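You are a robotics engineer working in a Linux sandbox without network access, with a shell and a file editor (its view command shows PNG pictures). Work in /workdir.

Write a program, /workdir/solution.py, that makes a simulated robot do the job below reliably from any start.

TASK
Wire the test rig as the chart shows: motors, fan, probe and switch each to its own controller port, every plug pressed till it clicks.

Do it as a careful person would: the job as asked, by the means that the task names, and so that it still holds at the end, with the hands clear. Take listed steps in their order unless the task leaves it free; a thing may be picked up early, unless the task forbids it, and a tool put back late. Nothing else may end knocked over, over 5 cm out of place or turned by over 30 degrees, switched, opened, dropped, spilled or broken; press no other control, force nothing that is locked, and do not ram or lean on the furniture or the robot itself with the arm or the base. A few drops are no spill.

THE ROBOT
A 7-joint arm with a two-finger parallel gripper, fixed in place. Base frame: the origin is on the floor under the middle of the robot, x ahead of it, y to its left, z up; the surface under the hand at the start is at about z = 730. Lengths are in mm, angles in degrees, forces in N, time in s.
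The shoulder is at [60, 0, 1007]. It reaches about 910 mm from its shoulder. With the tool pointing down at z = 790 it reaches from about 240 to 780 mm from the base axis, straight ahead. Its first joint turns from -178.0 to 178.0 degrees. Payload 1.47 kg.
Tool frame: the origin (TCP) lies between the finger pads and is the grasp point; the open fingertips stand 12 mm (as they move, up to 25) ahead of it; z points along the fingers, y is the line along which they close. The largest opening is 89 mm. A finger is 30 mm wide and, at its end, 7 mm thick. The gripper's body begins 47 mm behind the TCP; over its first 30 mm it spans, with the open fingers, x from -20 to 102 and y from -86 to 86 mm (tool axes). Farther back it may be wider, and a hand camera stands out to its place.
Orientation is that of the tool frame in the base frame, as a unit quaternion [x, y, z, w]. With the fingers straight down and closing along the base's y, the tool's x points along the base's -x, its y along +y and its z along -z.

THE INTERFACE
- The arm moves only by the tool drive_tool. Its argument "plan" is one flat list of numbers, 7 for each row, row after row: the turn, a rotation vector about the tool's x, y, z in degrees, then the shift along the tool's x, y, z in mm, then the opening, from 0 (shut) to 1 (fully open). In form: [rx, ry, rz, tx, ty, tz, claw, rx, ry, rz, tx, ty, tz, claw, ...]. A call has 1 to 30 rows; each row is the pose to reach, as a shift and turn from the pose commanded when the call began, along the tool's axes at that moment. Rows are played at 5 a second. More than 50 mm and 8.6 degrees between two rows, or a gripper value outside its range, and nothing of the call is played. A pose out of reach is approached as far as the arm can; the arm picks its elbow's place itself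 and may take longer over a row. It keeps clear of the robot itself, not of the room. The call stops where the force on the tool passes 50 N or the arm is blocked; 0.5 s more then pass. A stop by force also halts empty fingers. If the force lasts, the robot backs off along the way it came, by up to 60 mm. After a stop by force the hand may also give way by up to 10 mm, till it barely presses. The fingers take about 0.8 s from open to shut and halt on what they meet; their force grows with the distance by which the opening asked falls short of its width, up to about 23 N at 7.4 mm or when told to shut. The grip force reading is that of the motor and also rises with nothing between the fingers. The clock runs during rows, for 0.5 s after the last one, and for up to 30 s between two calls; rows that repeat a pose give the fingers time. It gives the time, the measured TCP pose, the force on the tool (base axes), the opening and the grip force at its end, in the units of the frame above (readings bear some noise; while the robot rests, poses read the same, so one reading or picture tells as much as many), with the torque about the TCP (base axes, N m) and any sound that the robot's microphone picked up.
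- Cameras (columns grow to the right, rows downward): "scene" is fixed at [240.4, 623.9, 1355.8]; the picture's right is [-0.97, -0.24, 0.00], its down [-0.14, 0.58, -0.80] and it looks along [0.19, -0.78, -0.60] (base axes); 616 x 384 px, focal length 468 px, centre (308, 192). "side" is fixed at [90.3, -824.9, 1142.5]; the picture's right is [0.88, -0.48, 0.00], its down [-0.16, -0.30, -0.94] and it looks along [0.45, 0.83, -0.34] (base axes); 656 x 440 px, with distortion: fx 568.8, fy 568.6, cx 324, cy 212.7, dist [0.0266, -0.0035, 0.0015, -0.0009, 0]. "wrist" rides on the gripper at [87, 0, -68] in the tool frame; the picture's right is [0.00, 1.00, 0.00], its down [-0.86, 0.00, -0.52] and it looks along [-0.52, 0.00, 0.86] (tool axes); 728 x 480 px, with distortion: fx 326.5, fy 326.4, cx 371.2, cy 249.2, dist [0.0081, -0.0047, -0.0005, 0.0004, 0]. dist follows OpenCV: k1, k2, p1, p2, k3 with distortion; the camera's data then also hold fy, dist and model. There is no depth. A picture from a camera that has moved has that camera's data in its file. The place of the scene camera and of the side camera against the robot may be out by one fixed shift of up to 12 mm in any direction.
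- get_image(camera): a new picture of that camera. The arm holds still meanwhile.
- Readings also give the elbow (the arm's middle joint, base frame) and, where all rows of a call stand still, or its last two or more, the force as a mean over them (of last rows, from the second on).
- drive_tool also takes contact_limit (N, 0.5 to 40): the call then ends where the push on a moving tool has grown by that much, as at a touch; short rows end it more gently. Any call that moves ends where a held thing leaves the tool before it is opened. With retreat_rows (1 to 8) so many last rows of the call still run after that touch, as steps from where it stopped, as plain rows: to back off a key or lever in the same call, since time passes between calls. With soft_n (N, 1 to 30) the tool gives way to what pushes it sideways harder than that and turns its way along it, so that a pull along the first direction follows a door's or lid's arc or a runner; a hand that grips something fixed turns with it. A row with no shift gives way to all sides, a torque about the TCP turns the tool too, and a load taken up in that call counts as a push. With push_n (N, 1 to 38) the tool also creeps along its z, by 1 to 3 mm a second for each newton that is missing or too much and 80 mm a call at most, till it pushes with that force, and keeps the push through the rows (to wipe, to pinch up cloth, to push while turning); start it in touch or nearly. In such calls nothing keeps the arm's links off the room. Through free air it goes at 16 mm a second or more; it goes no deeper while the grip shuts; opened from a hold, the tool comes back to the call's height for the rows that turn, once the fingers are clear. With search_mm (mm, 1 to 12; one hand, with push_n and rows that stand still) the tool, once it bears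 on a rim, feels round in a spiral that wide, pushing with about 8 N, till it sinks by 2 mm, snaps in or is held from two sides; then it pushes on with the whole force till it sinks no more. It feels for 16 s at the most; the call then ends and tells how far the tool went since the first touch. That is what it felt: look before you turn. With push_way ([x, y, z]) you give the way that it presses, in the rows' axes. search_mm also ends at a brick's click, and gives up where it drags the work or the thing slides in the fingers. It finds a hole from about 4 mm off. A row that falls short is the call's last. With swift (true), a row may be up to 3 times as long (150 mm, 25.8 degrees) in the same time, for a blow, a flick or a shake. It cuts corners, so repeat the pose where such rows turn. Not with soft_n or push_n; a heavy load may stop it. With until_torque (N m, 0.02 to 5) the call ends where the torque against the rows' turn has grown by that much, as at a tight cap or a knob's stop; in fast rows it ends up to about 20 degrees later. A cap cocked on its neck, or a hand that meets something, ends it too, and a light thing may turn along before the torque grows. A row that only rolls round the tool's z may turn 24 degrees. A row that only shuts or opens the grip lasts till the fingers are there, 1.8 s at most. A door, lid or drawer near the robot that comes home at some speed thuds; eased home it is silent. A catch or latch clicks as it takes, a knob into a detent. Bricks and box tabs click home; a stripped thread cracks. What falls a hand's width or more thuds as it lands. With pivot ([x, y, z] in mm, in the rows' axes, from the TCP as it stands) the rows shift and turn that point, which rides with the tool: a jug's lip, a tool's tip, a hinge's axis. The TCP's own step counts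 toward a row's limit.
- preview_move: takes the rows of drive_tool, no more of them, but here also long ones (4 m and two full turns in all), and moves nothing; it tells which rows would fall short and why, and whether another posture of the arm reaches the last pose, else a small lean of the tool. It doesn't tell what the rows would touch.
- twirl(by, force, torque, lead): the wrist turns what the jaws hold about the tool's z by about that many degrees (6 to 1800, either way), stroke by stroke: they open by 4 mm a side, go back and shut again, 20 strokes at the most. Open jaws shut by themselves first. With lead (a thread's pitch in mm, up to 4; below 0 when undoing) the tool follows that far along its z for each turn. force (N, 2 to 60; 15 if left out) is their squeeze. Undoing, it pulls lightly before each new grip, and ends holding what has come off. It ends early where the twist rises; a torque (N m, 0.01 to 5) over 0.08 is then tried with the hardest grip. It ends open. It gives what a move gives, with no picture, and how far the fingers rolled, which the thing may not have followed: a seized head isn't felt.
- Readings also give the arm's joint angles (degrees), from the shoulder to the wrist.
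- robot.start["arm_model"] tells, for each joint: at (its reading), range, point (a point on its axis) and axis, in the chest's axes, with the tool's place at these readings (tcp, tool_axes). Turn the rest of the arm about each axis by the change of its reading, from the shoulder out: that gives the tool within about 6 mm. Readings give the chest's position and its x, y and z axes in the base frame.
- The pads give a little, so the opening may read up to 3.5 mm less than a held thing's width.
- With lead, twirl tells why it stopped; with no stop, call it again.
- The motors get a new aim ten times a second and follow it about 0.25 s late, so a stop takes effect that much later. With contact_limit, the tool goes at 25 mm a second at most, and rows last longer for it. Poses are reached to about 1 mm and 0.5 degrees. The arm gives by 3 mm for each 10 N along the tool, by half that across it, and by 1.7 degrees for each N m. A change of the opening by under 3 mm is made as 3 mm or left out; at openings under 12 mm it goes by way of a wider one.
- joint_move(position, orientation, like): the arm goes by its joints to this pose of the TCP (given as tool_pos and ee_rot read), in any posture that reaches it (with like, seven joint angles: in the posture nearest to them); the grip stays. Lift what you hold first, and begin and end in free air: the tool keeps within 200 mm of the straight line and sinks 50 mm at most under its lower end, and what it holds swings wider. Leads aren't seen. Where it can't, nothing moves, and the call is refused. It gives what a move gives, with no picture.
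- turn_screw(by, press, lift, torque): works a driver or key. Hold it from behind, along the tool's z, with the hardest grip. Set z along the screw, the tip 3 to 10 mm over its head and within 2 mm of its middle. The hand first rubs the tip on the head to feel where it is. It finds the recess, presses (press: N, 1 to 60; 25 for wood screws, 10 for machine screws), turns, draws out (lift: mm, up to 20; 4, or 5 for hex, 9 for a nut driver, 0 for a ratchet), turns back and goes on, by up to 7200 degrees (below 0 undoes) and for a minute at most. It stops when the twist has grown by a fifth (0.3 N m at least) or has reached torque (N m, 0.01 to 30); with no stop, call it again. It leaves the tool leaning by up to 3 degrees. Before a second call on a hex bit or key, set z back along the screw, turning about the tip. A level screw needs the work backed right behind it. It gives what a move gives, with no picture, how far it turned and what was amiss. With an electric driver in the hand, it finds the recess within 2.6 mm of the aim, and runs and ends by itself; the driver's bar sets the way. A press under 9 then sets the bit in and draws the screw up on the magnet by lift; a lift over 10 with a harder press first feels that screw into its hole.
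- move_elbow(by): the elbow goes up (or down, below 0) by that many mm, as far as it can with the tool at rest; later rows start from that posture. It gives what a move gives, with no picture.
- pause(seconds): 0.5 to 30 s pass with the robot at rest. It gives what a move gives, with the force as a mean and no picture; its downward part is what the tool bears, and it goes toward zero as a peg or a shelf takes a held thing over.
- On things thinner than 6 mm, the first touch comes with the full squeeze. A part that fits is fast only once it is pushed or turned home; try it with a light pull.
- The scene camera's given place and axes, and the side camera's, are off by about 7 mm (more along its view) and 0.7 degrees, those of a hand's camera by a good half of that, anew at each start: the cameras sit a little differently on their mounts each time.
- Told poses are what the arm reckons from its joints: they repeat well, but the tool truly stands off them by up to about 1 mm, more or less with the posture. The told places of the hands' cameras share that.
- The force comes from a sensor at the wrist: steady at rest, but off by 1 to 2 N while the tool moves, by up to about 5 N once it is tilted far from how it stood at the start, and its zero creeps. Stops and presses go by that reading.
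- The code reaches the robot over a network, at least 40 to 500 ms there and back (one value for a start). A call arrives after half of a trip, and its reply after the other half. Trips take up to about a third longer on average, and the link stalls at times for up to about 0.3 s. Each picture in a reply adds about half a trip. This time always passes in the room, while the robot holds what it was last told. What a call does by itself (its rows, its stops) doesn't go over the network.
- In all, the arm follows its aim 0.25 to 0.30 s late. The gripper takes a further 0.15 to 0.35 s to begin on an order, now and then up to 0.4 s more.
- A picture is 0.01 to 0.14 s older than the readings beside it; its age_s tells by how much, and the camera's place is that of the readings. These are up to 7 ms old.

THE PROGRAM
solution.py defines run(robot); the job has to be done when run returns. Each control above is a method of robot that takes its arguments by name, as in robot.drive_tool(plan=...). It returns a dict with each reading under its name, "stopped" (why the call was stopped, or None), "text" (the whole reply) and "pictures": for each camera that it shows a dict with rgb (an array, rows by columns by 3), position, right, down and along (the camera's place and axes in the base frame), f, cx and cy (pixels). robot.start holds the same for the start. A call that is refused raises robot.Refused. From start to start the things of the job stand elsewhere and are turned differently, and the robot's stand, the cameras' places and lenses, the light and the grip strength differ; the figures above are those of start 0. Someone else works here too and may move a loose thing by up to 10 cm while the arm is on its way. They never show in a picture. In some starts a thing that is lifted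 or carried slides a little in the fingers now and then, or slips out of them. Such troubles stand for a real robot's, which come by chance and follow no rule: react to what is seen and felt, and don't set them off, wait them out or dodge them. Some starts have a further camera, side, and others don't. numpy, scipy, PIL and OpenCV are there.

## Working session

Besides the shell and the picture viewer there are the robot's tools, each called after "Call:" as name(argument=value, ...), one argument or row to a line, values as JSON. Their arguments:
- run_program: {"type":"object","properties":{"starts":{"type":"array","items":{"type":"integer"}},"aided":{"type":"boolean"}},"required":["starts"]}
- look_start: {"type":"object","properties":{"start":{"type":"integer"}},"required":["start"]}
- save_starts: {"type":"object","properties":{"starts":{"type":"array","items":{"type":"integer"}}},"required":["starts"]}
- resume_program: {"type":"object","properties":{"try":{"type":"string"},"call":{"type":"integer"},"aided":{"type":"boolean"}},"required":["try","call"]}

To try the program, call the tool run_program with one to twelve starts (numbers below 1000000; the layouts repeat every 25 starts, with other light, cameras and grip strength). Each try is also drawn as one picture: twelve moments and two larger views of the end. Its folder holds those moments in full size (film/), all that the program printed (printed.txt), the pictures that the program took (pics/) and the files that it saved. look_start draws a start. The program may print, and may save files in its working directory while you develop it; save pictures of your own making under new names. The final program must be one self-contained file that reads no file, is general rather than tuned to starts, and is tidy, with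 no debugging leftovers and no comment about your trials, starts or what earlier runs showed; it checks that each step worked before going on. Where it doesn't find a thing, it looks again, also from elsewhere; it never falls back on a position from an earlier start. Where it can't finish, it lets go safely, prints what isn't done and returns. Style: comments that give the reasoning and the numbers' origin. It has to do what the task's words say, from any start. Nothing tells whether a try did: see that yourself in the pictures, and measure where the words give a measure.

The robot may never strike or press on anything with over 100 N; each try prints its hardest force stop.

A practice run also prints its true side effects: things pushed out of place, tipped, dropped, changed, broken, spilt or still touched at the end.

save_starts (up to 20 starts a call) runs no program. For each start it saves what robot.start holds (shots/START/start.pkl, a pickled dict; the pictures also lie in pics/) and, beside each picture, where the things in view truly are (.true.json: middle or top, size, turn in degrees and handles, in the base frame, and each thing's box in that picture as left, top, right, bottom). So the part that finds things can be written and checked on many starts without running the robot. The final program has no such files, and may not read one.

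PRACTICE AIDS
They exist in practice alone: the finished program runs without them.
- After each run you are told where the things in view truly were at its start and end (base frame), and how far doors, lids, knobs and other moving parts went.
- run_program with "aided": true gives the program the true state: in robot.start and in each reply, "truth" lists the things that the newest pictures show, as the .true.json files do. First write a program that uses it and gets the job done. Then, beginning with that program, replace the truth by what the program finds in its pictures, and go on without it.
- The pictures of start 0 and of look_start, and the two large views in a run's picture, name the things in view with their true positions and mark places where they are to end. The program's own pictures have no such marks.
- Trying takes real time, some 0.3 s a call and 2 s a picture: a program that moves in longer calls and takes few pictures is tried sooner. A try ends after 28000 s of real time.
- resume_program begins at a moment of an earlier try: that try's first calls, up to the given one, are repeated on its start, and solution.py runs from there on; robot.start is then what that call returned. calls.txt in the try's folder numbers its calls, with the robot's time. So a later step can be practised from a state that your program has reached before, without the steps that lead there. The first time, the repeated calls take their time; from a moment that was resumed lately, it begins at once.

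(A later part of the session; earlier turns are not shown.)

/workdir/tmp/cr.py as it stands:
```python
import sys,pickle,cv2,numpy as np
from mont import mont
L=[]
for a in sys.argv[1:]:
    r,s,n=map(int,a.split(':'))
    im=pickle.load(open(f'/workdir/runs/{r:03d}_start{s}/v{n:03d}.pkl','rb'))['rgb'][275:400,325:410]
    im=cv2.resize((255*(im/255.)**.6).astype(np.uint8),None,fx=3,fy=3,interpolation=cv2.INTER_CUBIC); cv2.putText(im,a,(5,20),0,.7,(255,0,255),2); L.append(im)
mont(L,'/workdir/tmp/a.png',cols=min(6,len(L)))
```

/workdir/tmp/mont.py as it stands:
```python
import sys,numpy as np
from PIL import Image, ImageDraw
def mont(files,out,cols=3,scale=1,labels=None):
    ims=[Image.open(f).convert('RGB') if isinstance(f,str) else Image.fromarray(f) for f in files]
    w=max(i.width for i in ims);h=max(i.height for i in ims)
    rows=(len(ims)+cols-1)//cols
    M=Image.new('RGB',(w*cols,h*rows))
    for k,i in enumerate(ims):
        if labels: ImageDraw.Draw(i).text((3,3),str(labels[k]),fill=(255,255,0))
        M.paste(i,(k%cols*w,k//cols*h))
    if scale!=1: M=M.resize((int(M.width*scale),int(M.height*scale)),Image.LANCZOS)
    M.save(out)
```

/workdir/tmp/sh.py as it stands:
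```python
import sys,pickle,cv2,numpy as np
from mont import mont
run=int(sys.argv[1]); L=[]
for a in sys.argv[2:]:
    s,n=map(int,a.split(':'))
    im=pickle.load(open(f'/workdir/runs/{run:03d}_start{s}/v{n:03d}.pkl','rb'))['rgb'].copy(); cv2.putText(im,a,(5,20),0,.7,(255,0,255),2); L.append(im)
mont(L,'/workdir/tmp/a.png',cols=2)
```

```bash
cd /workdir; cat src/p6* src/p5*; cat ev.py raw.py
```

```text
# ---------------------------------------------------------------- into a socket

# Tries at a socket, in mm toward the camera and across. The mouth takes an error of
# 1 mm; along the camera's line of sight the plug's place is the less certain.
PECKS = [(-0.3, 0), (-1.8, 0), (1.2, 0), (-3.3, 0), (-0.3, 1.3), (-0.3, -1.3), (2.7, 0), (-4.8, 0),
         (-1.8, 1.3), (-1.8, -1.3), (1.2, 1.3), (1.2, -1.3), (4.2, 0), (-6.3, 0)]
ON_RIM = (0, 3.2)
TOUCH, PUSH = 5.0, 19.0     # N; a plug clicks at about 14 and slides in the fingers at about 22


class Insertion:
    """Feeling a held plug into its socket. A hard push on the rim would turn it in the
    fingers, so it first touches lightly: the mouth lets it 1.2 mm deeper than the rim."""

    def __init__(self, arm, seat, R):
        self.arm, self.seat, self.R = arm, seat, R
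        self.heard = len(arm.sounds)
        self.line, self.rest = seat, arm.force[2]

    def clicked(self):
        return self.arm.sounds[self.heard:][-1:] == ["snap"]

    def depth(self):
        """Of the nose under the rim."""
        return NOSE_LENGTH - (self.arm.p[2] - self.seat[2])

    def beside(self, toward, across):
        _, side, top = (self.R @ GRIP_AXES).T
        return self.seat + toward * top + across * side

    def back_off(self, depth):
        for _ in range(4):
            if self.depth() > depth + 0.8 and not self.clicked():
                self.arm.move(vec(*self.line[:2], self.arm.p[2] + self.depth() - depth), self.R, step=3)

    def sink(self, force, step):
        """Down till the push is that hard. The tool is steered back onto the line at
        every step, because the arm drifts sideways under load."""
        arm = self.arm
        for _ in range(14):
            if self.clicked() or arm.force[2] - self.rest > force or self.depth() > NOSE_LENGTH + 3:
                break
            arm.move(vec(*(self.line + 0.3 * (arm.p - self.line))[:2], arm.p[2] - step), self.R, hold=1)
            log("   press", (arm.p - self.line)[:2], "depth %.1f push %.1f" % (self.depth(), arm.force[2] - self.rest), arm.sounds[self.heard:])  #dev
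        return self.depth()

    def touch(self, offset, start):
        """The depth at which the nose bears on something, so far beside the seat."""
        self.back_off(start)
        self.line = self.beside(*offset)
        for _ in range(3):
            if not self.clicked():
                self.arm.move(self.line + (NOSE_LENGTH - start) * UP, self.R, hold=1)
            if np.linalg.norm((self.arm.p - self.line)[:2]) < 0.5:
                break
        depth = self.sink(TOUCH, 1.5)
        log("  touch", offset, "depth %.1f push %.1f" % (depth, self.arm.force[2] - self.rest))  #dev
        return depth

    def wipe(self, way):
        """A cable lies on the mouth: the nose pushes it off, just over the rim."""
        log("  WIPE", way)  #dev
        self.back_off(-8)
        for offset, height, step in ((way, 8, 5), (way, 1, 2), (-way, 1, 3), (-way, 8, 5)):
            self.line = self.beside(*offset)
            self.arm.move(self.line + (NOSE_LENGTH + height) * UP, self.R, step=step, contact_limit=3)

    def push(self, rim):
        """The nose has found the mouth. Once it is in, the socket keeps it straight."""
        if self.sink(PUSH, 2) > rim + 2:
            self.sink(PUSH + 7, 2)

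    def run(self):
        """True if the plug clicked."""
        wipes, rim, pushes = [vec(-11, 0), vec(0, 9)], None, 0
        for offset in PECKS:
            while rim is None:
                rim = self.touch(ON_RIM, -2.5)
                if rim < -2 and wipes:
                    self.wipe(wipes.pop(0))
                    rim = None
            if not -2 < rim < 3.5 or self.arm.opening < 8 or self.clicked():
                break       # the plug does not sit in the fingers as it did
            if self.touch(offset, rim - 2) > rim + 0.6:
                self.push(rim)
                rim, pushes = None, pushes + 1
            if self.clicked() or pushes == 3:
                break
        self.back_off(-3)
        log("  insertion", self.clicked(), offset, pushes)  #dev
        return self.clicked()


# ---------------------------------------------------------------- room for the hand

def block(xs, ys, zs, spacing=12):
    """Points through a box, at most so far apart."""
    spans = [np.linspace(a, b, int(np.ceil((b - a) / spacing)) + 1) for a, b in (xs, ys, zs)]
    return np.stack(np.meshgrid(*spans), -1).reshape(-1, 3)


# The hand without its fingers, measured in the room cameras' pictures.
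HAND = np.vstack([
    block((-20, 20), (-65, 65), (-93, -47)),        # linkage and body
    block((-59, -36), (-18, 18), (-135, -93)),      # box under the hand
    block((78, 113), (-14, 14), (-90, -64)),        # camera
    block((-42, 42), (-42, 42), (-260, -136))])     # wrist
TIPS = 25.0     # the nearly shut fingers end so far ahead of the TCP
FINGER = block((-15, 15), (0, 7), (-47, TIPS))
GRASP_OPENING = 30.0        # leaves 8 mm beside a plug
NARROW_OPENING = 24.0       # leaves 3 mm beside its diagonal


def obstacles(rig, standing=(), lying=()):
    """Boxes in the rig's frame: x from, x to, y from, y to, top. standing are the
    sockets that hold a plug, lying are loose plugs."""
    boxes = [(-50, 180, -172, 172, PLATE_TOP), (-33, 19, -100, 100, CONTROLLER_TOP), (104, 180, -162, 162, 32),
             (-20, 6, -118, 118, 19),                                    # the controller's ears
             (-400, 400, 345, 900, 45), (-400, 400, -900, -470, 45)]     # other people's things
    boxes += [(104, 165, sy - 21, sy + 21, 54) for _, _, (_, sy, sz) in WIRING.values() if sz > 54]     # motors
    boxes += [(sx - 5, sx + 5, sy - 7, sy + 7, sz + 22) for sx, sy, sz in standing]
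    return boxes + [(x - 8, x + 8, y - 8, y + 8, z + 5) for x, y, z in (rig.local(plug.point(-5, 0, 0)) for plug in lying)]


def height_over(rig, points, boxes, margin=3):
    """How high the points are over what is under them or within the margin beside them."""
    x, y, z = np.moveaxis(rig.local(points), -1, 0)
    floor = np.zeros(x.shape)
    for x0, x1, y0, y1, top in boxes:
        floor = np.maximum(floor, top * ((x > x0 - margin) & (x < x1 + margin) & (y > y0 - margin) & (y < y1 + margin)))
    return z - floor


def clearance(rig, p, R, boxes, opening=GRASP_OPENING, margin=3):
    """Least gap between the hand and the things under it, or the chart."""
    finger = FINGER + vec(0, opening / 2, 0)
    points = p + np.vstack([HAND, finger, finger * vec(1, -1, 1)]) @ R.T
    x, y, z = rig.local(points).T
    # The chart leans back from a foot 200 mm behind the ports; askew, its ends come nearer.
    chart = 200 - 0.2 * np.minimum(abs(y), 280) + 0.35 * z - x
    return min(height_over(rig, points, boxes, margin).min(), np.where((abs(y) < 290) & (z < 330), chart, np.inf).min())


def headroom(rig, p, R):
    """Margin for quick moves: 50 mm from anything solid. The leads arch up to 220 mm
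    over the rig, but they yield, so that counts less."""
    x, y, z = rig.local(p + np.vstack([HAND[::3], FINGER]) @ R.T).T
    return min((z - 220 * ((x > -50) & (abs(y) < 200))).min() / 3, clearance(rig, p, R, obstacles(rig)) - 50)


def view_pose(target, distance, yaw, lean):
    """Tool pose that shows the target in the middle of the part of the picture which
    the fingers leave free. With lean 19 the camera is right above it."""
    R = hand_axes(plug_axes(yaw), lean)
    return target - R @ (CAMERA + distance * vec(-np.sin(np.radians(19)), 0, np.cos(np.radians(19)))), R


# A plug lies flat but goes in nose down, so one grip has to serve both. The hand
# leans 62 degrees when it picks, which lets the box under it clear the rig's plate,
# and then stands 28 degrees from upright, which keeps the camera off the rig.
LEAN = 62.0
HEEL = vec(-15, 0, TIPS)    # the finger's corner that is lowest at the pick
HEEL_GAP = 0.6              # between that corner and the bench as the fingers shut
GRIP_AXES = hand_axes(np.eye(3), LEAN).T        # a held plug's nose, side and top in the tool's frame


def is_port(socket):
    return socket[0] == 0


def heel_range(socket):
    """How far behind a plug's shoulder the heels may be: least, best, most. The fingers'
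    other corner is 14 mm further ahead and must stay off the controller, whose rims stand
    2 mm high; the devices' sockets stand free. The body ends 16 mm behind the shoulder."""
    return (12.6, 13.5, 14.6) if is_port(socket) else (9.3, 11.5, 14.0)


class Grip:
    """How a plug sits in the fingers: the heels are so far behind its shoulder, and by gap
    over the face that it lay on."""

    def __init__(self, behind, on_side, gap=HEEL_GAP):
        self.behind, self.on_side, self.gap = behind, on_side, gap
        self.width, self.height = (BODY_HEIGHT, BODY_WIDTH) if on_side else (BODY_WIDTH, BODY_HEIGHT)
        self.shoulder = HEEL + GRIP_AXES @ vec(behind, 0, self.height / 2 - gap)

    def measured(self, view, reach):
        """The grip that the view shows, within reach mm of this one; None if no plug shows."""
        p, R = view.picture["tcp"], view.picture["tool"]
        nose, side, top = (R @ GRIP_AXES).T
        shift = band_place(view, p + R @ self.shoulder + top * self.height / 2, nose, side, reach)
        return None if shift is None else Grip(self.behind + shift, self.on_side, self.gap)

    def facings(self):
        """Where the camera may be from the socket, in degrees from the rig's x: the mouths
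        are long in y, and toward the chart there is no room."""
        return (90, -90) if self.on_side else (180,)

    def seat_pose(self, rig, socket, facing):
        R = plug_axes(rig.yaw + facing, 90) @ GRIP_AXES.T
        return rig.world(socket) - R @ self.shoulder, R


def pick_pose(rig, plug, behind, roll=0.0):
    """The fingers' heels just off the ground, so far behind the plug's shoulder."""
    R = hand_axes(plug_axes(plug.yaw, 0, roll), LEAN)
    heel = plug.p - behind * heading(plug.yaw)
    raised = HEEL_GAP + (NARROW_OPENING / 2 + 7) * abs(np.sin(np.radians(roll)))
    return vec(heel[0], heel[1], rig.support(plug.middle) + raised) - R @ HEEL, R


def lift_of(rig, plug):
    """How far its cable holds the part that the fingers take off the ground."""
    return plug.point(-12, 0, 0)[2] - rig.support(plug.middle) - (BODY_WIDTH if plug.on_side else BODY_HEIGHT) / 2


def from_above(tips, yaw, dip=0.0):
    """Tool pose with the fingertips at tips and the camera toward yaw. The wrist, 290 mm
    behind them, keeps 305 mm from the base's axis, so near the robot the hand leans outward."""
    lean = np.degrees(np.arcsin(np.clip((305 - np.hypot(*tips[:2])) / 290, 0, 0.35)))
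    R = turn(lean * heading(bearing(tips) + 90)) @ hand_axes(plug_axes(yaw, dip), 0)
    return tips - TIPS * R[:, 2], R


class Pinch:
    """A grip from above, so far along a plug from its middle: on its body where there
    is room beside that, else on its nose or on the cable behind it."""

    def __init__(self, p, R, opening, along):
        self.p, self.R, self.opening, self.along = p, R, opening, along

    def flipped(self):
        return Pinch(self.p, self.R @ turn([0, 0, 180]), self.opening, self.along)


def pinches(rig, plug, boxes, scatter):
    """The pinches that fit around a plug, best first. scatter stirs up their order."""
    stations = np.arange(-50, 15.0, 2)
    on_cable, on_body = np.maximum(0, -14 - stations), abs(stations) <= BODY_LENGTH / 2
    across = (BODY_WIDTH * abs(plug.axes[2, 2]) + BODY_HEIGHT * abs(plug.axes[2, 1])) / 2
    # Behind its thick end the cable may bend away or sag, down to the ground.
    half = np.select([on_body, stations > 0], [max(across, 5), 6], 2.5 + 0.22 * on_cable)
    line = plug.middle + np.outer(stations, plug.axes[:, 0])
    line[:, 2] = np.maximum(line[:, 2] - 0.3 * on_cable, rig.support(line) + 1.75)
    along, aside = np.mgrid[-36:19:3, -6:7:2].reshape(2, -1)
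    by_body = abs(along) <= 15
    noise, options = np.random.default_rng(int(100 * scatter)), []
    for tilt, skew, opening in product({0, np.clip(plug.dip, -20, 40) * (abs(plug.dip) > 8)}, (0, -20, 20), (30, 24, 18, 13)):
        R = from_above(plug.middle, plug.yaw + skew, tilt)[1]
        if np.hypot(*(plug.middle - 290 * R[:, 2])[:2]) < 280:
            continue
        tips = plug.middle + np.outer(along, plug.axes[:, 0]) + np.outer(aside, R[:, 1])
        # On the body the tips stay 4 mm off the ground, so that other cables pass under them.
        tips[:, 2] = np.where(by_body, np.maximum(tips[:, 2] - 6, rig.support(plug.middle) + 3.8), tips[:, 2] - 14)
        swept = tips[:, None] + block((-15, 15), (-opening / 2 - 7, opening / 2 + 7), (0, 0), 6) @ R.T
        tight, roomy = (np.minimum(height_over(rig, swept, boxes, margin).min(1), 0) for margin in (1.5, 4))
        tips[:, 2] -= tight
        x, y, z = np.moveaxis((line - tips[:, None]) @ R, -1, 0)
        gap = np.where(abs(x) < 17, opening / 2 - abs(y) - half, np.inf).min(1)
        # How deep the best held 6 mm of the lead lie between the pads.
        bite = np.sort(np.where(abs(x) < 14, 3 * on_body - z, -np.inf), 1)[:, -3]
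        merit = (np.minimum(bite, 4) + np.minimum(gap, 5) + 3 * by_body + 2 * (roomy > tight - 1)
                 - 0.06 * abs(along) - 0.05 * abs(skew) - 0.08 * abs(tilt - plug.dip) - 0.1 * abs(aside))
        merit += scatter * noise.normal(size=len(merit))
        options += [(merit[k], Pinch(tips[k] - TIPS * R[:, 2], R, opening, along[k]))
                    for k in np.flatnonzero((bite > 1.2) & (gap > 1))]
    return [pinch for _, pinch in sorted(options, key=lambda option: -option[0])]


def carry_poses(pick, seat, top):
    """From over the pick to over the seat at the height top: nose down, then about. The
    plug draws near before it rises far, since its lead may be fast at the other end."""
    start, yaw = pick[0] + 45 * UP, bearing(pick[1][:, 2])
    about = wrap(bearing(seat[1][:, 0]) - yaw)
    turns = max(2, int(np.ceil(abs(about) / 50)))
    steps = [(0, 0, 0, 0), (0.08, 0.2, 30, 0), (0.17, 0.35, 60, 0), (0.28, 0.5, 90, 0)]
    steps += [(0.28 + 0.72 * k / turns, min(1, 0.5 + k / turns), 90, about * k / turns) for k in range(1, turns + 1)]
    return [(vec(*(start + (seat[0] - start) * along)[:2], start[2] + (top - start[2]) * up),
             hand_axes(plug_axes(yaw + turned, dip), LEAN)) for along, up, dip, turned in steps]
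import sys,re
run,s=sys.argv[1:3]; lo,hi=(map(int,sys.argv[3:5]) if len(sys.argv)>3 else (0,9999))
t=pic=0; out=[]; filled=0
for l in open(f'runs/{int(run):03d}_start{s}/log.txt'):
    l=l.rstrip()
    m=re.match(r'   t(\d+) ',l)
    if m:
        t=int(m[1])
        if "pop" in l and lo<=t<=hi: out.append((t,pic,'POP'))
        if "force" in l and lo<=t<=hi and re.search(r'passed|over 50|50 N',l): out.append((t,pic,'FORCE STOP'))
        continue
    if l.startswith('PIC '): pic=int(l[4:]); continue
    if not lo<=t<=hi: continue
    l=re.sub(r'<(\w\w\w)\w* \[.*?\] (.*?) s[\d.]+>',r'\1 \2',l)
    l=re.sub(r'(\d)\.\d*',r'\1',l) if l.startswith(('LAY','PICK','DRAW')) else l
    l=re.sub(r' +',' ',l).replace('[ ','[').replace(' ]',']').replace('d-0','d0').replace('r-0','r0').replace(' d0','').replace(' r0','').replace(' along 0 op 30','')
    if l.startswith('SEEN'):
        _,k,seen,n=(l.split(' ')+[''])[:4]
        if len(seen)+int(n or 0)==12: continue
    if l.startswith('SEATED'): l='OK'
    if l.startswith('WIRE'):
        pass
        l=l.split()[1].upper()
    elif l.startswith(' pinched'):
        w=float(l.split()[-1])
        if 13.3<w<14.7: continue
        l='w%.1f'%w
    elif not re.match(r' *(LAY|BED|UNWEAVE|BUG|PICK|OK|TROUBLE|DRAW|HOOKED|WIPE|SEEN|insertion False)',l): continue
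    l=re.sub(r' \((\d+), -?\d+, \d+\)',lambda m:' port' if m[1]=='0' else ' dev',l)
    l=l[:100].replace('TROUBLE','!!').replace(' plug','').replace('the ','')
    if out and out[-1][2].startswith(l) and l!='OK': out[-1]=(*out[-1][:2],out[-1][2]+'+'); continue
    out.append((t,pic,l))
print(' | '.join(l if l=='OK' or l.isupper() and l!='POP' else f'{t} p{p} {l}' for t,p,l in out))
import sys,re
run,s,lo,hi=map(int,sys.argv[1:5]); t=0; q=len(sys.argv)>5
for l in open(f'runs/{run:03d}_start{s}/log.txt'):
    m=re.match(r'   t(\d+) ',l)
    if m: t=int(m[1])
    if lo<=t<=hi:
        l=re.sub(r' +',' ',l.rstrip()).replace('[ ','[').replace(' ]',']')
        if not q: l=re.sub(r' q \[.*?\]','',l)
        l=l.replace('the push on the tool grew by','+').replace('contact force','')
        print(l[:150])
```

```bash
cd /workdir; sed -n 412,440p src/p7*; for s in 58 54 56; do echo "== $s"; python ev.py 26 $s; done
```

```text
        arm, (least, best, most) = self.arm, heel_range(socket)
        # Level pads jam on a plug that is rolled by 18 to 52 degrees, so they roll with it.
        jams = abs(plug.tipped) > (34 if plug.on_side else 14)
        rolls = ([] if jams else [0]) + [way * np.copysign(16, plug.tipped) for way in (1, -1)]
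        plug = self.approach(plug, posture, lambda found: pick_pose(self.rig, found, best), 18)
        for _ in range(5):
            grip = self.close_on(plug, best, rolls[0])
            if abs(arm.opening - grip.width) < 0.8:
                grip = grip.measured(self.view(), 12)
                if grip is None:
                    raise Awkward(f"the {plug.colour} plug does not show between the fingers")
                if least < grip.behind < most:
                    return grip
                plug = plug.moved((grip.behind - best) * heading(plug.yaw))
            elif BODY_HEIGHT < arm.opening < 18.5 and len(rolls) > 1:
                rolls.pop(0)
            else:
                raise Awkward(f"the fingers did not shut on the {plug.colour} plug's sides")
            arm.grip(NARROW_OPENING)
        raise Awkward(f"got no good grip on the {plug.colour} plug")

    def insert(self, grip, socket, facing):
        """Hover over the socket and take the seat's place from one picture of it and
        the plug, so that the arm's and the camera's errors cancel. True if the plug clicked."""
        arm = self.arm
        p, R = grip.seat_pose(self.rig, socket, facing)
        arm.move(p + 45 * UP, R, step=12, contact_limit=8)
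        arm.move(p + (NOSE_LENGTH + 7) * UP, R, step=5, contact_limit=8)
        arm.shift(np.zeros(3), hold=1)      # the pose that goes with the picture is read at rest
== 58
44 p11 UNWEAVE red [np.float64(-16.5), np.float64(-15.9), np.float64(-13.7)] | 59 p14 LAY red y41 d3 r1 [-85 67 7] -> 112 [-231 107 5] | HEIGHT | 136 p24 LAY blu y-90 d1 [-85 -176 4] -> -117 [-206 -217 5] | 186 p29 PICK blu y-118 d1 [-196 -211 4] port | 246 p33  insertion False (-0.3, 0) 0 | 264 p33 !! blue did not go in | 281 p36 PICK blu y-134 d24 r-6 [-188 -209 7] port | 313 p38  BED gap -0.2 force 19 open 13.9 -> 13.9 | 349 p40  insertion False (-0.3, 0) 0 | 365 p40 !! blue did not go in | 382 p43 LAY blu y-138 d25 r-5 [-182 -209 8] along -12 op 30 -> -121 [-205 -343 5]
== 54
HEIGHT | 52 p14 PICK blu y-96 d1 r-1 [-129 -260 3] port | 86 p17 !! blue did not go in | 106 p20 LAY blu y-98 d7 r-1 [-134 -260 5] along 3 op 30 -> -103 [-168 -317 5] | 149 p25 PICK blu y-105 d5 [-166 -317 4] port | 269 p29  insertion False (-4.8, 0) 1 | 284 p29 !! blue did not go in | 301 p32 LAY blu y-108 d2 [-167 -320 4] along 3 op 30 -> -128 [-165 -318 5] | 341 p37 LAY blu y-128 d1 [-165 -318 4] along 3 op 30 -> -108 [-167 -317 5] | 382 p42 LAY blu y-114 d3 r-1 [-166 -318 4] along -15 op 30 -> -85 [-70 -342 5]
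== 56
36 p11 SEEN 0 aaaaaaddlluuu 0 | HEIGHT | 48 p14 !! blue does not show from near | 77 p22 PICK blu y-87 d1 r-2 [-70 -276 5] port | 110 p25 !! blue did not go in | 126 p28 LAY blu y-88 d6 [-71 -276 5] along 3 op 30 -> -103 [-128 -292 5] | 172 p33 PICK blu y-105 d5 r-1 [-128 -292 4] port | 200 p35  BED gap 0.0 force 23 open 14.0 -> 14.0 | OK | 273 p45 LAY blu y125 d5 r2 [-126 169 4] -> -128 [-185 -318 5] | 341 p50 PICK blu y-129 d-3 [-186 -320 4] dev | 374 p53 !! blue did not go in | 390 p56 PICK blu y-131 d25 r1 [-186 -319 7] dev | 416 p58  BED gap 0.0 force 13 open 14.0 -> 14.0 | 432 p59  BED gap 0.5 force 21 open 14.0 -> 14.0 | 534 p61  insertion False (1.2, 0) 3 | 552 p61 !! blue did not go in
```

```bash
cd /workdir; python raw.py 26 58 200 250 | head -70; cd tmp; python cr.py 26:58:32 26:58:33 26:58:40 26:54:28 26:54:29 26:56:60 26:56:61
```

```text
 t200 [311.8 -262.2 815.4] F [-1.6 0.2 1.4] op 29.9
 t203 [312. -262.8 773.4] F [-1.7 0.1 0.7] op 29.9
PIC 31
 refind <blue [301.9 -280.8 733.9] y-118 d-1 r1 s1.00> [0.2 -0.2 -0.2]
 t206 [311.4 -262.9 761.5] F [-1.8 0.3 1.3] op 29.9
 t208 [312. -262.1 755.3] F [-1.7 0.9 1.9] op 29.9 stopped in row 7: the force on the tool changed by
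 t209 [312. -262.2 755.3] F [-1.7 0.3 1.6] op 29.9
 t211 [311.5 -262.4 756.2] F [-1.8 0.3 1.3] op 13.9
 grip early -0.3 high 0.0 roll 0 open 13.9
PIC 32
 band 0.3 0.93
 t214 [311.5 -262. 800.2] F [-1.8 -0.1 1.] op 13.9
 t215 [311.8 -262.1 801.] F [-1.8 0.3 0.7] op 13.9
 t216 [325.1 -252.3 815.1] F [-1.2 -0.4 0.3] op 13.9
 t218 [341. -242.4 826.5] F [0.5 -0.5 -0.1] op 13.9
 t220 [359.6 -228.7 837.6] F [0.8 -0.8 -1.] op 13.9
 t222 [421.6 -184.7 873.9] F [0.3 0.2 -0.7] op 13.9
 t224 [482.6 -141.1 873.5] F [-0.6 0.5 0.] op 13.9
 t226 [483.4 -141.3 844.1] F [-0.4 0.9 0.3] op 13.9
 t228 [482.9 -142.5 813.1] F [-0.4 0.8 0.1] op 13.9
 t230 [483.2 -142.2 813.2] F [-0.4 0.5 0.] op 13.9
PIC 33
 band 0.3 0.94
 rig offset [1.07, 0.23, 1.11] 96 252
 t232 [485. -144.6 809.7] F [-0.7 1.2 0.2] op 13.9
 t233 [483.1 -144. 809.5] F [-0.6 0.9 0.3] op 13.9
 t234 [485. -144.6 809.7] F [-0.5 0.6 0.1] op 13.9
 t236 [484.1 -144.4 808.2] F [-0.9 0.7 0.] op 13.9
 press [-0. 0.] depth -1.0 push 0.0 []
 t237 [483.7 -144.6 807.] F [-0.6 1. 0.] op 13.9
 press [-0.4 -0.2] depth 0.2 push 0.0 []
 t238 [484.2 -144.2 805.] F [-0.5 0.7 -0.1] op 13.9
 press [0.1 0.2] depth 2.2 push -0.1 []
 t240 [483.9 -144.1 804.] F [-0.5 0.9 -0.2] op 13.9
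 press [-0.2 0.3] depth 3.2 push -0.2 []
 t241 [484.4 -145.2 802.3] F [-0.6 0.4 -0.1] op 13.9
 press [0.3 -0.8] depth 4.9 push -0.1 []
 t242 [484. -144.4 801.7] F [-0.9 0.9 3.5] op 13.9
 press [-0.1 0.] depth 5.5 push 3.5 []
 t244 [484.3 -144.6 801.8] F [-1.7 1.8 5.2] op 13.9
 press [0.2 -0.2] depth 5.4 push 5.2 []
 touch (0, 3.2) depth 5.4 push 5.2
 t245 [483.5 -144.1 807.4] F [-0.8 0.3 -0.3] op 13.9
 t246 [484.8 -143.8 810.4] F [-0.7 0.4 0.] op 13.9
 insertion False (-0.3, 0) 0
 t250 [483.8 -144.1 874.] F [-0.7 0.5 0.2] op 13.9
```

View /workdir/tmp/a.png

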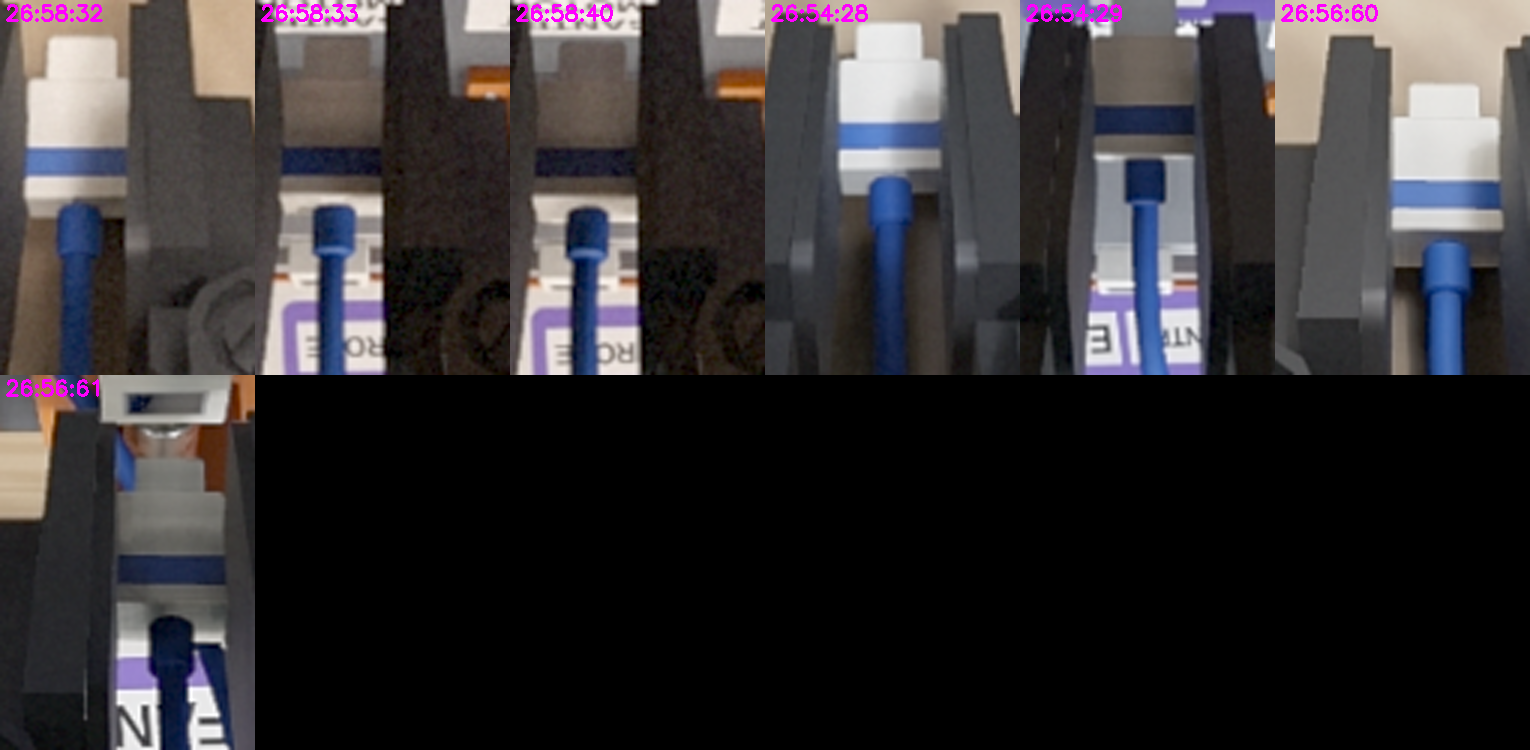

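```bash
cd /workdir; grep -n "rig offset" runs/026_start*/log.txt | cut -c1-110; grep -n "def rig_offset" -A40 src/p3_rig.py; cd tmp; python sh.py 26 58:33 54:29 56:36 56:61
```

```text
runs/026_start52/log.txt:168:   rig offset [-0.45, 0.61, 0.42] 401 481
runs/026_start52/log.txt:279:   rig offset [-0.09, 0.08, 0.4] 168 177
runs/026_start52/log.txt:399:   rig offset [-0.49, -0.07, 0.62] 358 451
runs/026_start52/log.txt:506:   rig offset [-0.22, 0.47, 0.35] 142 148
runs/026_start53/log.txt:178:   rig offset [0.58, 0.07, 0.13] 360 432
runs/026_start53/log.txt:392:   rig offset [0.82, 0.11, -0.0] 219 246
runs/026_start54/log.txt:172:   rig offset [-0.64, -0.08, 0.38] 388 460
runs/026_start56/log.txt:225:   rig offset [-0.05, 0.24, 0.22] 366 388
runs/026_start56/log.txt:438:   rig offset [-0.15, 0.18, 0.16] 237 247
runs/026_start58/log.txt:200:   rig offset [1.07, 0.23, 1.11] 96 252
runs/026_start58/log.txt:284:   rig offset [-0.87, -0.43, 0.35] 60 207
runs/026_start59/log.txt:211:   rig offset [0.06, -0.08, 0.05] 397 508
runs/026_start62/log.txt:155:   rig offset [0.13, 0.13, 0.06] 339 407
runs/026_start62/log.txt:389:   rig offset [0.06, 0.38, 0.02] 209 225
runs/026_start66/log.txt:164:   rig offset [0.24, 0.63, -0.34] 362 494
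runs/026_start66/log.txt:273:   rig offset [0.5, 0.79, -0.49] 148 154
runs/026_start69/log.txt:165:   rig offset [0.16, -0.24, 0.25] 441 466
runs/026_start69/log.txt:270:   rig offset [0.05, -0.0, 0.32] 119 123
runs/026_start69/log.txt:383:   rig offset [-0.21, -0.13, 0.03] 355 389
234:def rig_offset(view, rig):
235-    """How far off the rig seems from this posture: the arm's own error there."""
236-    x = np.zeros(3)
237-    for slide in (4, 0):
238-        found = measure_edges(view, Rig(*rig.origin + x, rig.yaw), slide)
239-        x = least_squares(lambda x: np.r_[edge_errors(view, Rig(*rig.origin + x, rig.yaw), found), x / 1.5],
240-                          x, loss="cauchy", f_scale=0.4, max_nfev=15).x
241-    met = (abs(edge_errors(view, Rig(*rig.origin + x, rig.yaw), found)) < 0.6).sum()
242-    log("   rig offset", x.round(2).tolist(), met, len(found[0]))  #dev
243-    return x if met > 50 and np.linalg.norm(x) < 4 else np.zeros(3)
244-
245-
246-def mouth_shows(view, rig, socket):
247-    """Whether the socket is seen empty: dark all over its middle, and white before and behind."""
248-    uv = view.project(rig.world(socket + np.array([[(x, y, 0) for y in (-2, 0, 2)] for x in (-1.5, 0, 1.5, -5.8, 5.8)])))
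249-    light = sample(view.light, uv)
250-    return view.clear(uv).all() and light[3:].min() - light[:3].max() > 0.5
251-
252-
253-def white_balance(view, rig):
254-    """Channel gains that make the device labels neutral."""
255-    points = np.array([(79 + dx, socket[1] + dy, PLATE_TOP) for _, _, socket in WIRING.values()
256-                       for dx in range(-8, 9, 2) for dy in range(-22, 23, 2)])
257-    uv = view.project(rig.world(points))
258-    uv = uv[view.clear(uv)]
259-    rgb = np.stack([sample(view.rgb[..., c], uv) for c in range(3)], 1)
260-    white = np.median(rgb[rgb.sum(1) >= np.percentile(rgb.sum(1), 60)], 0)
261-    return white.mean() / white
```

View /workdir/tmp/a.png

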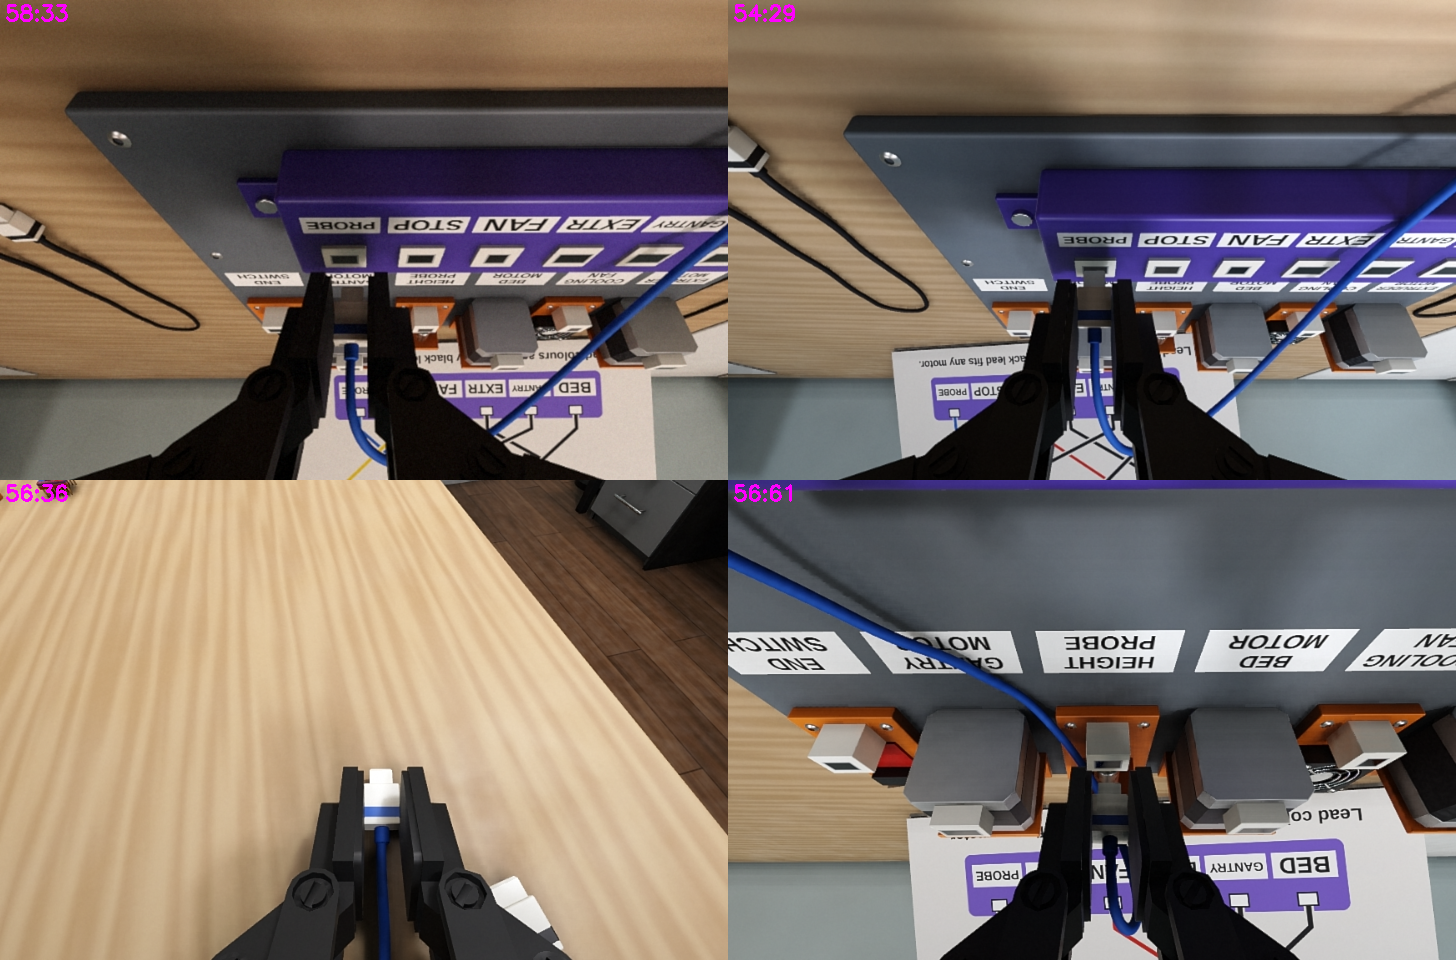

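```bash
cd /workdir; grep -h "^rig" runs/026_start*/log.txt | cut -c1-200; echo; for r in 023 022 021; do grep -h "^rig" runs/${r}_start*/log.txt | awk '{print $NF}' | cut -c1-5 | tr '\n' ' '; echo; done; sed -n 1,233p src/p3_rig.py
```

```text
rig [598.4  85.8 730. ] 0.023166225451536876 [-2.7  0.5  1.8 -0.4 -0.1 -0.1] 0.2079546112559756
rig [497.8 -14.9 730. ] 0.008361267904606872 [ 3.  -3.8  1.7 -0.2  0.   0.1] 0.17972133186638303
rig [548.   35.8 730. ] 0.007650051761745647 [ 2.2  2.6 -5.  -0.1  0.1  0.1] 0.1471566890472106
rig [597.2  34.8 730. ] -0.06594796146877975 [-4.3  2.   2.4  0.3  0.2  0.2] 0.1480625797454968
rig [503.7 -61.5 730. ] -0.0666772292616076 [ 4.2  4.1 -1.2 -0.3  0.   0. ] 0.21752355136373036
rig [597.  -14.4 730. ] 0.0411214235602839 [ 2.6  7.3 -9.8  0.5 -0.6  0.1] 0.3172219282276757
rig [547.2  34.8 730. ] 0.027412362253137226 [-0.5 -1.3 13.6 -0.2  0.  -0.2] 0.13826656056533015
rig [447.3  35.  730. ] -0.057531998598304865 [-2.3  1.6 -4.4 -0.1 -0.5  0. ] 0.2938826267350536
rig [497.2 -65.1 730. ] 0.07991662554443046 [-1.3  1.2  8.6 -0.2 -0.1 -0.1] 0.14833450029711115

0.174 0.108 0.134 0.128 0.200 0.289 0.142 0.273 0.772 0.138 0.178 0.157 0.146 

0.208 0.299 0.158 0.145 0.150 0.144 0.215 0.213 0.181 0.132 0.223 0.166 


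# ---------------------------------------------------------------- pictures

class View:
    """A picture with its camera, corrected by the calibrated mount error."""

    def __init__(self, picture, mount=np.zeros(6), gain=np.ones(3)):
        self.picture = picture
        self.rgb = picture["rgb"].astype(np.float32) * gain.astype(np.float32)
        # Only white is light in all three channels; the log cancels shadows.
        self.light = np.log(self.rgb.min(2) + 20)
        self.slopes = [gaussian_filter(self.rgb.min(2), 0.8, order=order) for order in ((0, 1), (1, 0))]
        self.f = vec(picture["f"], picture.get("fy", picture["f"]))
        self.centre = vec(picture["cx"], picture["cy"])
        self.dist = np.array(picture.get("dist", np.zeros(5)), float)
        told = np.c_[picture["right"], picture["down"], picture["along"]]
        self.told = Rotation.from_matrix(told).as_matrix()
        self.set_mount(mount)

    def set_mount(self, mount):
        self.position = self.picture["position"] + self.told @ mount[:3]
        self.R = self.told @ turn(mount[3:])

    def project(self, points):
        q = (points - self.position) @ self.R
        depth = np.maximum(q[..., 2], 1.0)
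        # The lens model only holds near the picture, so far points are clipped.
        x, y = np.clip(q[..., 0] / depth, -2, 2), np.clip(q[..., 1] / depth, -2, 2)
        k1, k2, p1, p2, k3 = self.dist
        r2 = x * x + y * y
        k = 1 + r2 * (k1 + r2 * (k2 + r2 * k3))
        xd = x * k + 2 * p1 * x * y + p2 * (r2 + 2 * x * x)
        yd = y * k + p1 * (r2 + 2 * y * y) + 2 * p2 * x * y
        return np.stack([xd, yd], -1) * self.f + self.centre

    def ray(self, pixel):
        K = np.array([[self.f[0], 0, self.centre[0]], [0, self.f[1], self.centre[1]], [0, 0, 1]])
        x, y = cv2.undistortPoints(np.array(pixel, float).reshape(1, 1, 2), K, self.dist).ravel()
        return unit(self.R @ vec(x, y, 1))

    def at_height(self, pixel, z):
        ray = self.ray(pixel)
        return self.position + ray * (z - self.position[2]) / ray[2]

    def clear(self, uv, margin=6):
        """Pixels inside the picture that the fingers do not hide. Their outline
        was read off pictures; the linkage flares out from row 385 on."""
        u, v = uv[..., 0], uv[..., 1]
        h, w = self.rgb.shape[:2]
        opening = self.picture["opening"]
        aside = abs(u - self.project(self.picture["tcp"])[0])
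        fingers = (v > 272) & (aside > 1.15 * opening - 4) & (aside < 62 + 1.3 * (opening + np.maximum(0, v - 385)))
        return (u > margin) & (u < w - margin) & (v > margin) & (v < h - margin) & ~fingers

    def plan(self, image, xs, ys, z):
        """The image as a plan of the level z: rows follow xs, columns ys."""
        # The map is smooth, so every eighth cell is projected and the rest interpolated.
        X, Y = np.meshgrid(*(c[0] + (c[1] - c[0]) * np.arange(-0.5 - 4, len(c) + 12, 8) for c in (xs, ys)), indexing="ij")
        uv = self.project(np.stack([X, Y, np.full(X.shape, z)], -1)).astype(np.float32)
        uv = cv2.resize(uv, None, fx=8, fy=8)[8:8 + len(xs), 8:8 + len(ys)]
        plan = cv2.remap(image, uv[..., 0], uv[..., 1], cv2.INTER_LINEAR, borderMode=cv2.BORDER_REPLICATE)
        return plan, self.clear(uv, 1)

    def edges(self, points, lighter, face, reach, slide=0):
        """Where edges on a face with that normal lie in the picture, within reach
        pixels: which were found, their pixels and their normals. The whole pattern
        may first slide, so that no single edge locks onto lettering."""
        uv = self.project(points)
        tangent = self.project(points + 0.1 * np.cross(face, lighter)) - uv
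        normal = tangent[:, ::-1] * [1, -1] / (np.linalg.norm(tangent, axis=1)[:, None] + 1e-9)
        normal *= np.sign(((self.project(points + 0.1 * lighter) - uv) * normal).sum(1))[:, None]
        index = np.flatnonzero(self.clear(uv, 4 + slide) & ((points - self.position) @ self.R[:, 2] > 30))
        uv, normal = uv[index], normal[index]

        def slope(at):
            return sample(self.slopes[0], at) * normal[:, 0] + sample(self.slopes[1], at) * normal[:, 1]

        shifts = np.mgrid[-slide:slide + 1, -slide:slide + 1].reshape(2, -1).T
        uv = uv + shifts[slope(uv + shifts[:, None]).sum(1).argmax()]
        steps = np.arange(-reach - 0.5, reach + 0.51, 0.25)
        profile = slope(uv + steps[:, None, None] * normal)
        peak, place = profile.max(0), profile.argmax(0)
        # A parabola through the peak and its neighbours a pixel to either side.
        before, at, after = (slope(uv + (steps[place] + k)[:, None] * normal) for k in (-1, 0, 1))
        offset = steps[place] + np.clip((after - before) / (2 * np.maximum(2 * at - before - after, 1e-6)), -0.5, 0.5)
        good = (place > 0) & (place < len(steps) - 1) & (peak > 5)
        return index[good], (uv + offset[:, None] * normal)[good], normal[good]


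def sample(image, uv):
    shape = uv.shape[:-1] + image.shape[2:]
    if not uv.size:
        return np.zeros(shape)
    flat = np.asarray(uv, np.float32).reshape(-1, uv.shape[-2] if uv.ndim > 2 else 1, 2)
    return cv2.remap(image, flat, None, cv2.INTER_LINEAR, borderMode=cv2.BORDER_REPLICATE).reshape(shape)


def robust_fit(errors, x, scale, rounds):
    """Gauss-Newton steps in which errors well over scale count for little. The last
    len(x) errors are the prior's, which always count."""
    for _ in range(rounds):
        error = errors(x)
        J = np.array([errors(x + 0.01 * step) - error for step in np.eye(len(x))]).T / 0.01
        for k in range(4):
            left = error + J @ change if k else error
            weight = 1 / (1 + (left / max(scale, np.median(abs(left)))) ** 2)
            weight[-len(x):] = 1
            change = -np.linalg.solve(J.T @ (J * weight[:, None]), J.T @ (error * weight))
        x = x + change
    return x


# ---------------------------------------------------------------- the rig

def rig_marks():
    """Level rectangles on the rig: x, y, z, length in x and in y, and +1 where
    they are lighter than their surroundings (labels, rims), -1 for mouths."""
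    marks = []
    for colour, port, socket in WIRING.values():
        mouth = NOSE_WIDTH[colour] + 1
        marks += [(-22, port[1], CONTROLLER_TOP + 0.2, 10.3, 29.2, 1),
                  (79, socket[1], PLATE_TOP + 0.1, 20.3, 48.3, 1),
                  (0, port[1], port[2] - 0.2, 16.1, 18.2, 1),
                  (0, port[1], port[2] + 0.2, 7, mouth, -1),
                  (socket[0], socket[1], socket[2] + 0.2, 7, mouth, -1)]
    return np.array(marks)


def rig_edges():
    """Points on the marks' edges, with the direction to the lighter side."""
    points, lighter = [], []
    for x, y, z, lx, ly, sign in rig_marks():
        for out, length, half in ((vec(1, 0, 0), ly, lx / 2), (vec(0, 1, 0), lx, ly / 2)):
            for t in np.linspace(-0.35, 0.35, max(3, int(length / 3))):
                for side in (-1, 1):
                    points.append(vec(x, y, z) + side * half * out + t * length * out[[1, 0, 2]])
                    lighter.append(-sign * side * out)
    return np.array(points), np.array(lighter)


EDGE_POINTS, EDGE_LIGHTER = rig_edges()


class Rig:
    """The rig's place: x, y, z of its origin and its yaw."""

    def __init__(self, x, y, z, yaw):
        self.origin, self.yaw = vec(x, y, z), yaw
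        self.R = turn([0, 0, self.yaw])

    def world(self, points):
        return np.asarray(points, float) @ self.R.T + self.origin

    def local(self, points):
        return (points - self.origin) @ self.R

    def support(self, points):
        """Height of the bench, plate or controller under these points."""
        x, y, _ = np.moveaxis(self.local(points), -1, 0)
        return BENCH_Z + np.select([(abs(x + 7) < 26) & (abs(y) < 100), (abs(x - 65) < 115) & (abs(y) < 172)],
                                   [CONTROLLER_TOP, PLATE_TOP])

    def plan_axes(self):
        """Base x and y of a plan with 1 mm cells that takes in the leads' reach."""
        return self.origin[0] + np.arange(-340, 360.0), self.origin[1] + np.arange(-520, 440.0)


def find_rig(view):
    """Coarse place of the rig, or None. The purple controller with its white
    marks is matched together with the row of device labels, since the chart
    shows a purple bar too."""
    r, g, b = np.moveaxis(view.rgb + 8, 2, 0)
    purple = np.clip(((b - g) / b - 0.1) * 3, 0, 1) * (r > 0.9 * g)
    xs, ys = np.arange(150, 950, 2.0), np.arange(-550, 550, 2.0)
    top, seen = view.plan(purple.astype(np.float32), xs, ys, BENCH_Z + CONTROLLER_TOP)
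    low, _ = view.plan(view.light, xs, ys, BENCH_Z + PLATE_TOP)
    # A trace of texture keeps blank areas from correlating with anything.
    noise = np.random.default_rng(0).normal(0, 0.05, top.shape).astype(np.float32)
    top, low = top * seen + noise, low + noise
    grid = np.stack(np.meshgrid(np.arange(-44, 45, 2.0), np.arange(-180, 181, 2.0), indexing="ij"), -1)
    best = (0.8, None)      # two correlations; a true match sums to over 1.1
    for yaw in np.arange(-20, 20.1, 2):
        q = grid @ turn([0, 0, yaw])[:2, :2]
        box = (abs(q[..., 0] + 7) < 26) & (abs(q[..., 1]) < 101)
        labels = np.zeros_like(box)
        for x, y, z, lx, ly, sign in rig_marks():
            on_plate = z < PLATE_TOP + 1
            inside = (abs(q[..., 0] - (0 if on_plate else x)) < lx / 2) & (abs(q[..., 1] - y) < ly / 2)
            if on_plate:
                labels |= inside
            elif x <= 0:
                box &= ~inside
        a = cv2.matchTemplate(top, box.astype(np.float32), cv2.TM_CCOEFF_NORMED)
        b = cv2.matchTemplate(low, labels.astype(np.float32), cv2.TM_CCOEFF_NORMED)
        shift = np.round(79 / 2 * heading(yaw)[:2]).astype(int)
        score = a + np.roll(cv2.dilate(b, np.ones((3, 3))), -shift, (0, 1))
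        i, j = np.unravel_index(score.argmax(), score.shape)
        if score[i, j] > best[0]:
            best = (score[i, j], Rig(xs[i] + 44, ys[j] + 180, BENCH_Z, yaw))
    return best[1]


def measure_edges(view, rig, slide):
    return view.edges(rig.world(EDGE_POINTS), EDGE_LIGHTER @ rig.R.T, UP, 2.5, slide)


def edge_errors(view, rig, edges):
    index, uv, normal = edges
    return ((view.project(rig.world(EDGE_POINTS[index])) - uv) * normal).sum(1)


def calibrate(views, rig):
    """Fit the rig's place on the bench and the camera's mount error to views from
    different sides. Returns both and the median edge error in pixels."""
    start = np.r_[rig.origin[:2], rig.yaw, np.zeros(6)]
    # Weak priors: the mount is told to about 4 mm and 0.4 degrees.
    spread = vec(50, 50, 10, 4, 4, 4, 0.5, 0.5, 0.5)
    x = start.copy()
    for slide in (12, 6, 1):
        found = [measure_edges(view, Rig(*x[:2], BENCH_Z, x[2]), slide) for view in views]

        def errors(x):
            for view in views:
                view.set_mount(x[3:])
            return np.concatenate([edge_errors(view, Rig(*x[:2], BENCH_Z, x[2]), edges)
                                   for view, edges in zip(views, found)] + [(x - start) / spread])

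        x = least_squares(errors, x, loss="soft_l1", f_scale=0.3, max_nfev=20).x
        error = errors(x)
    return Rig(*x[:2], BENCH_Z, x[2]), x[3:], np.median(abs(error)) if len(error) > 150 * len(views) else np.inf
```

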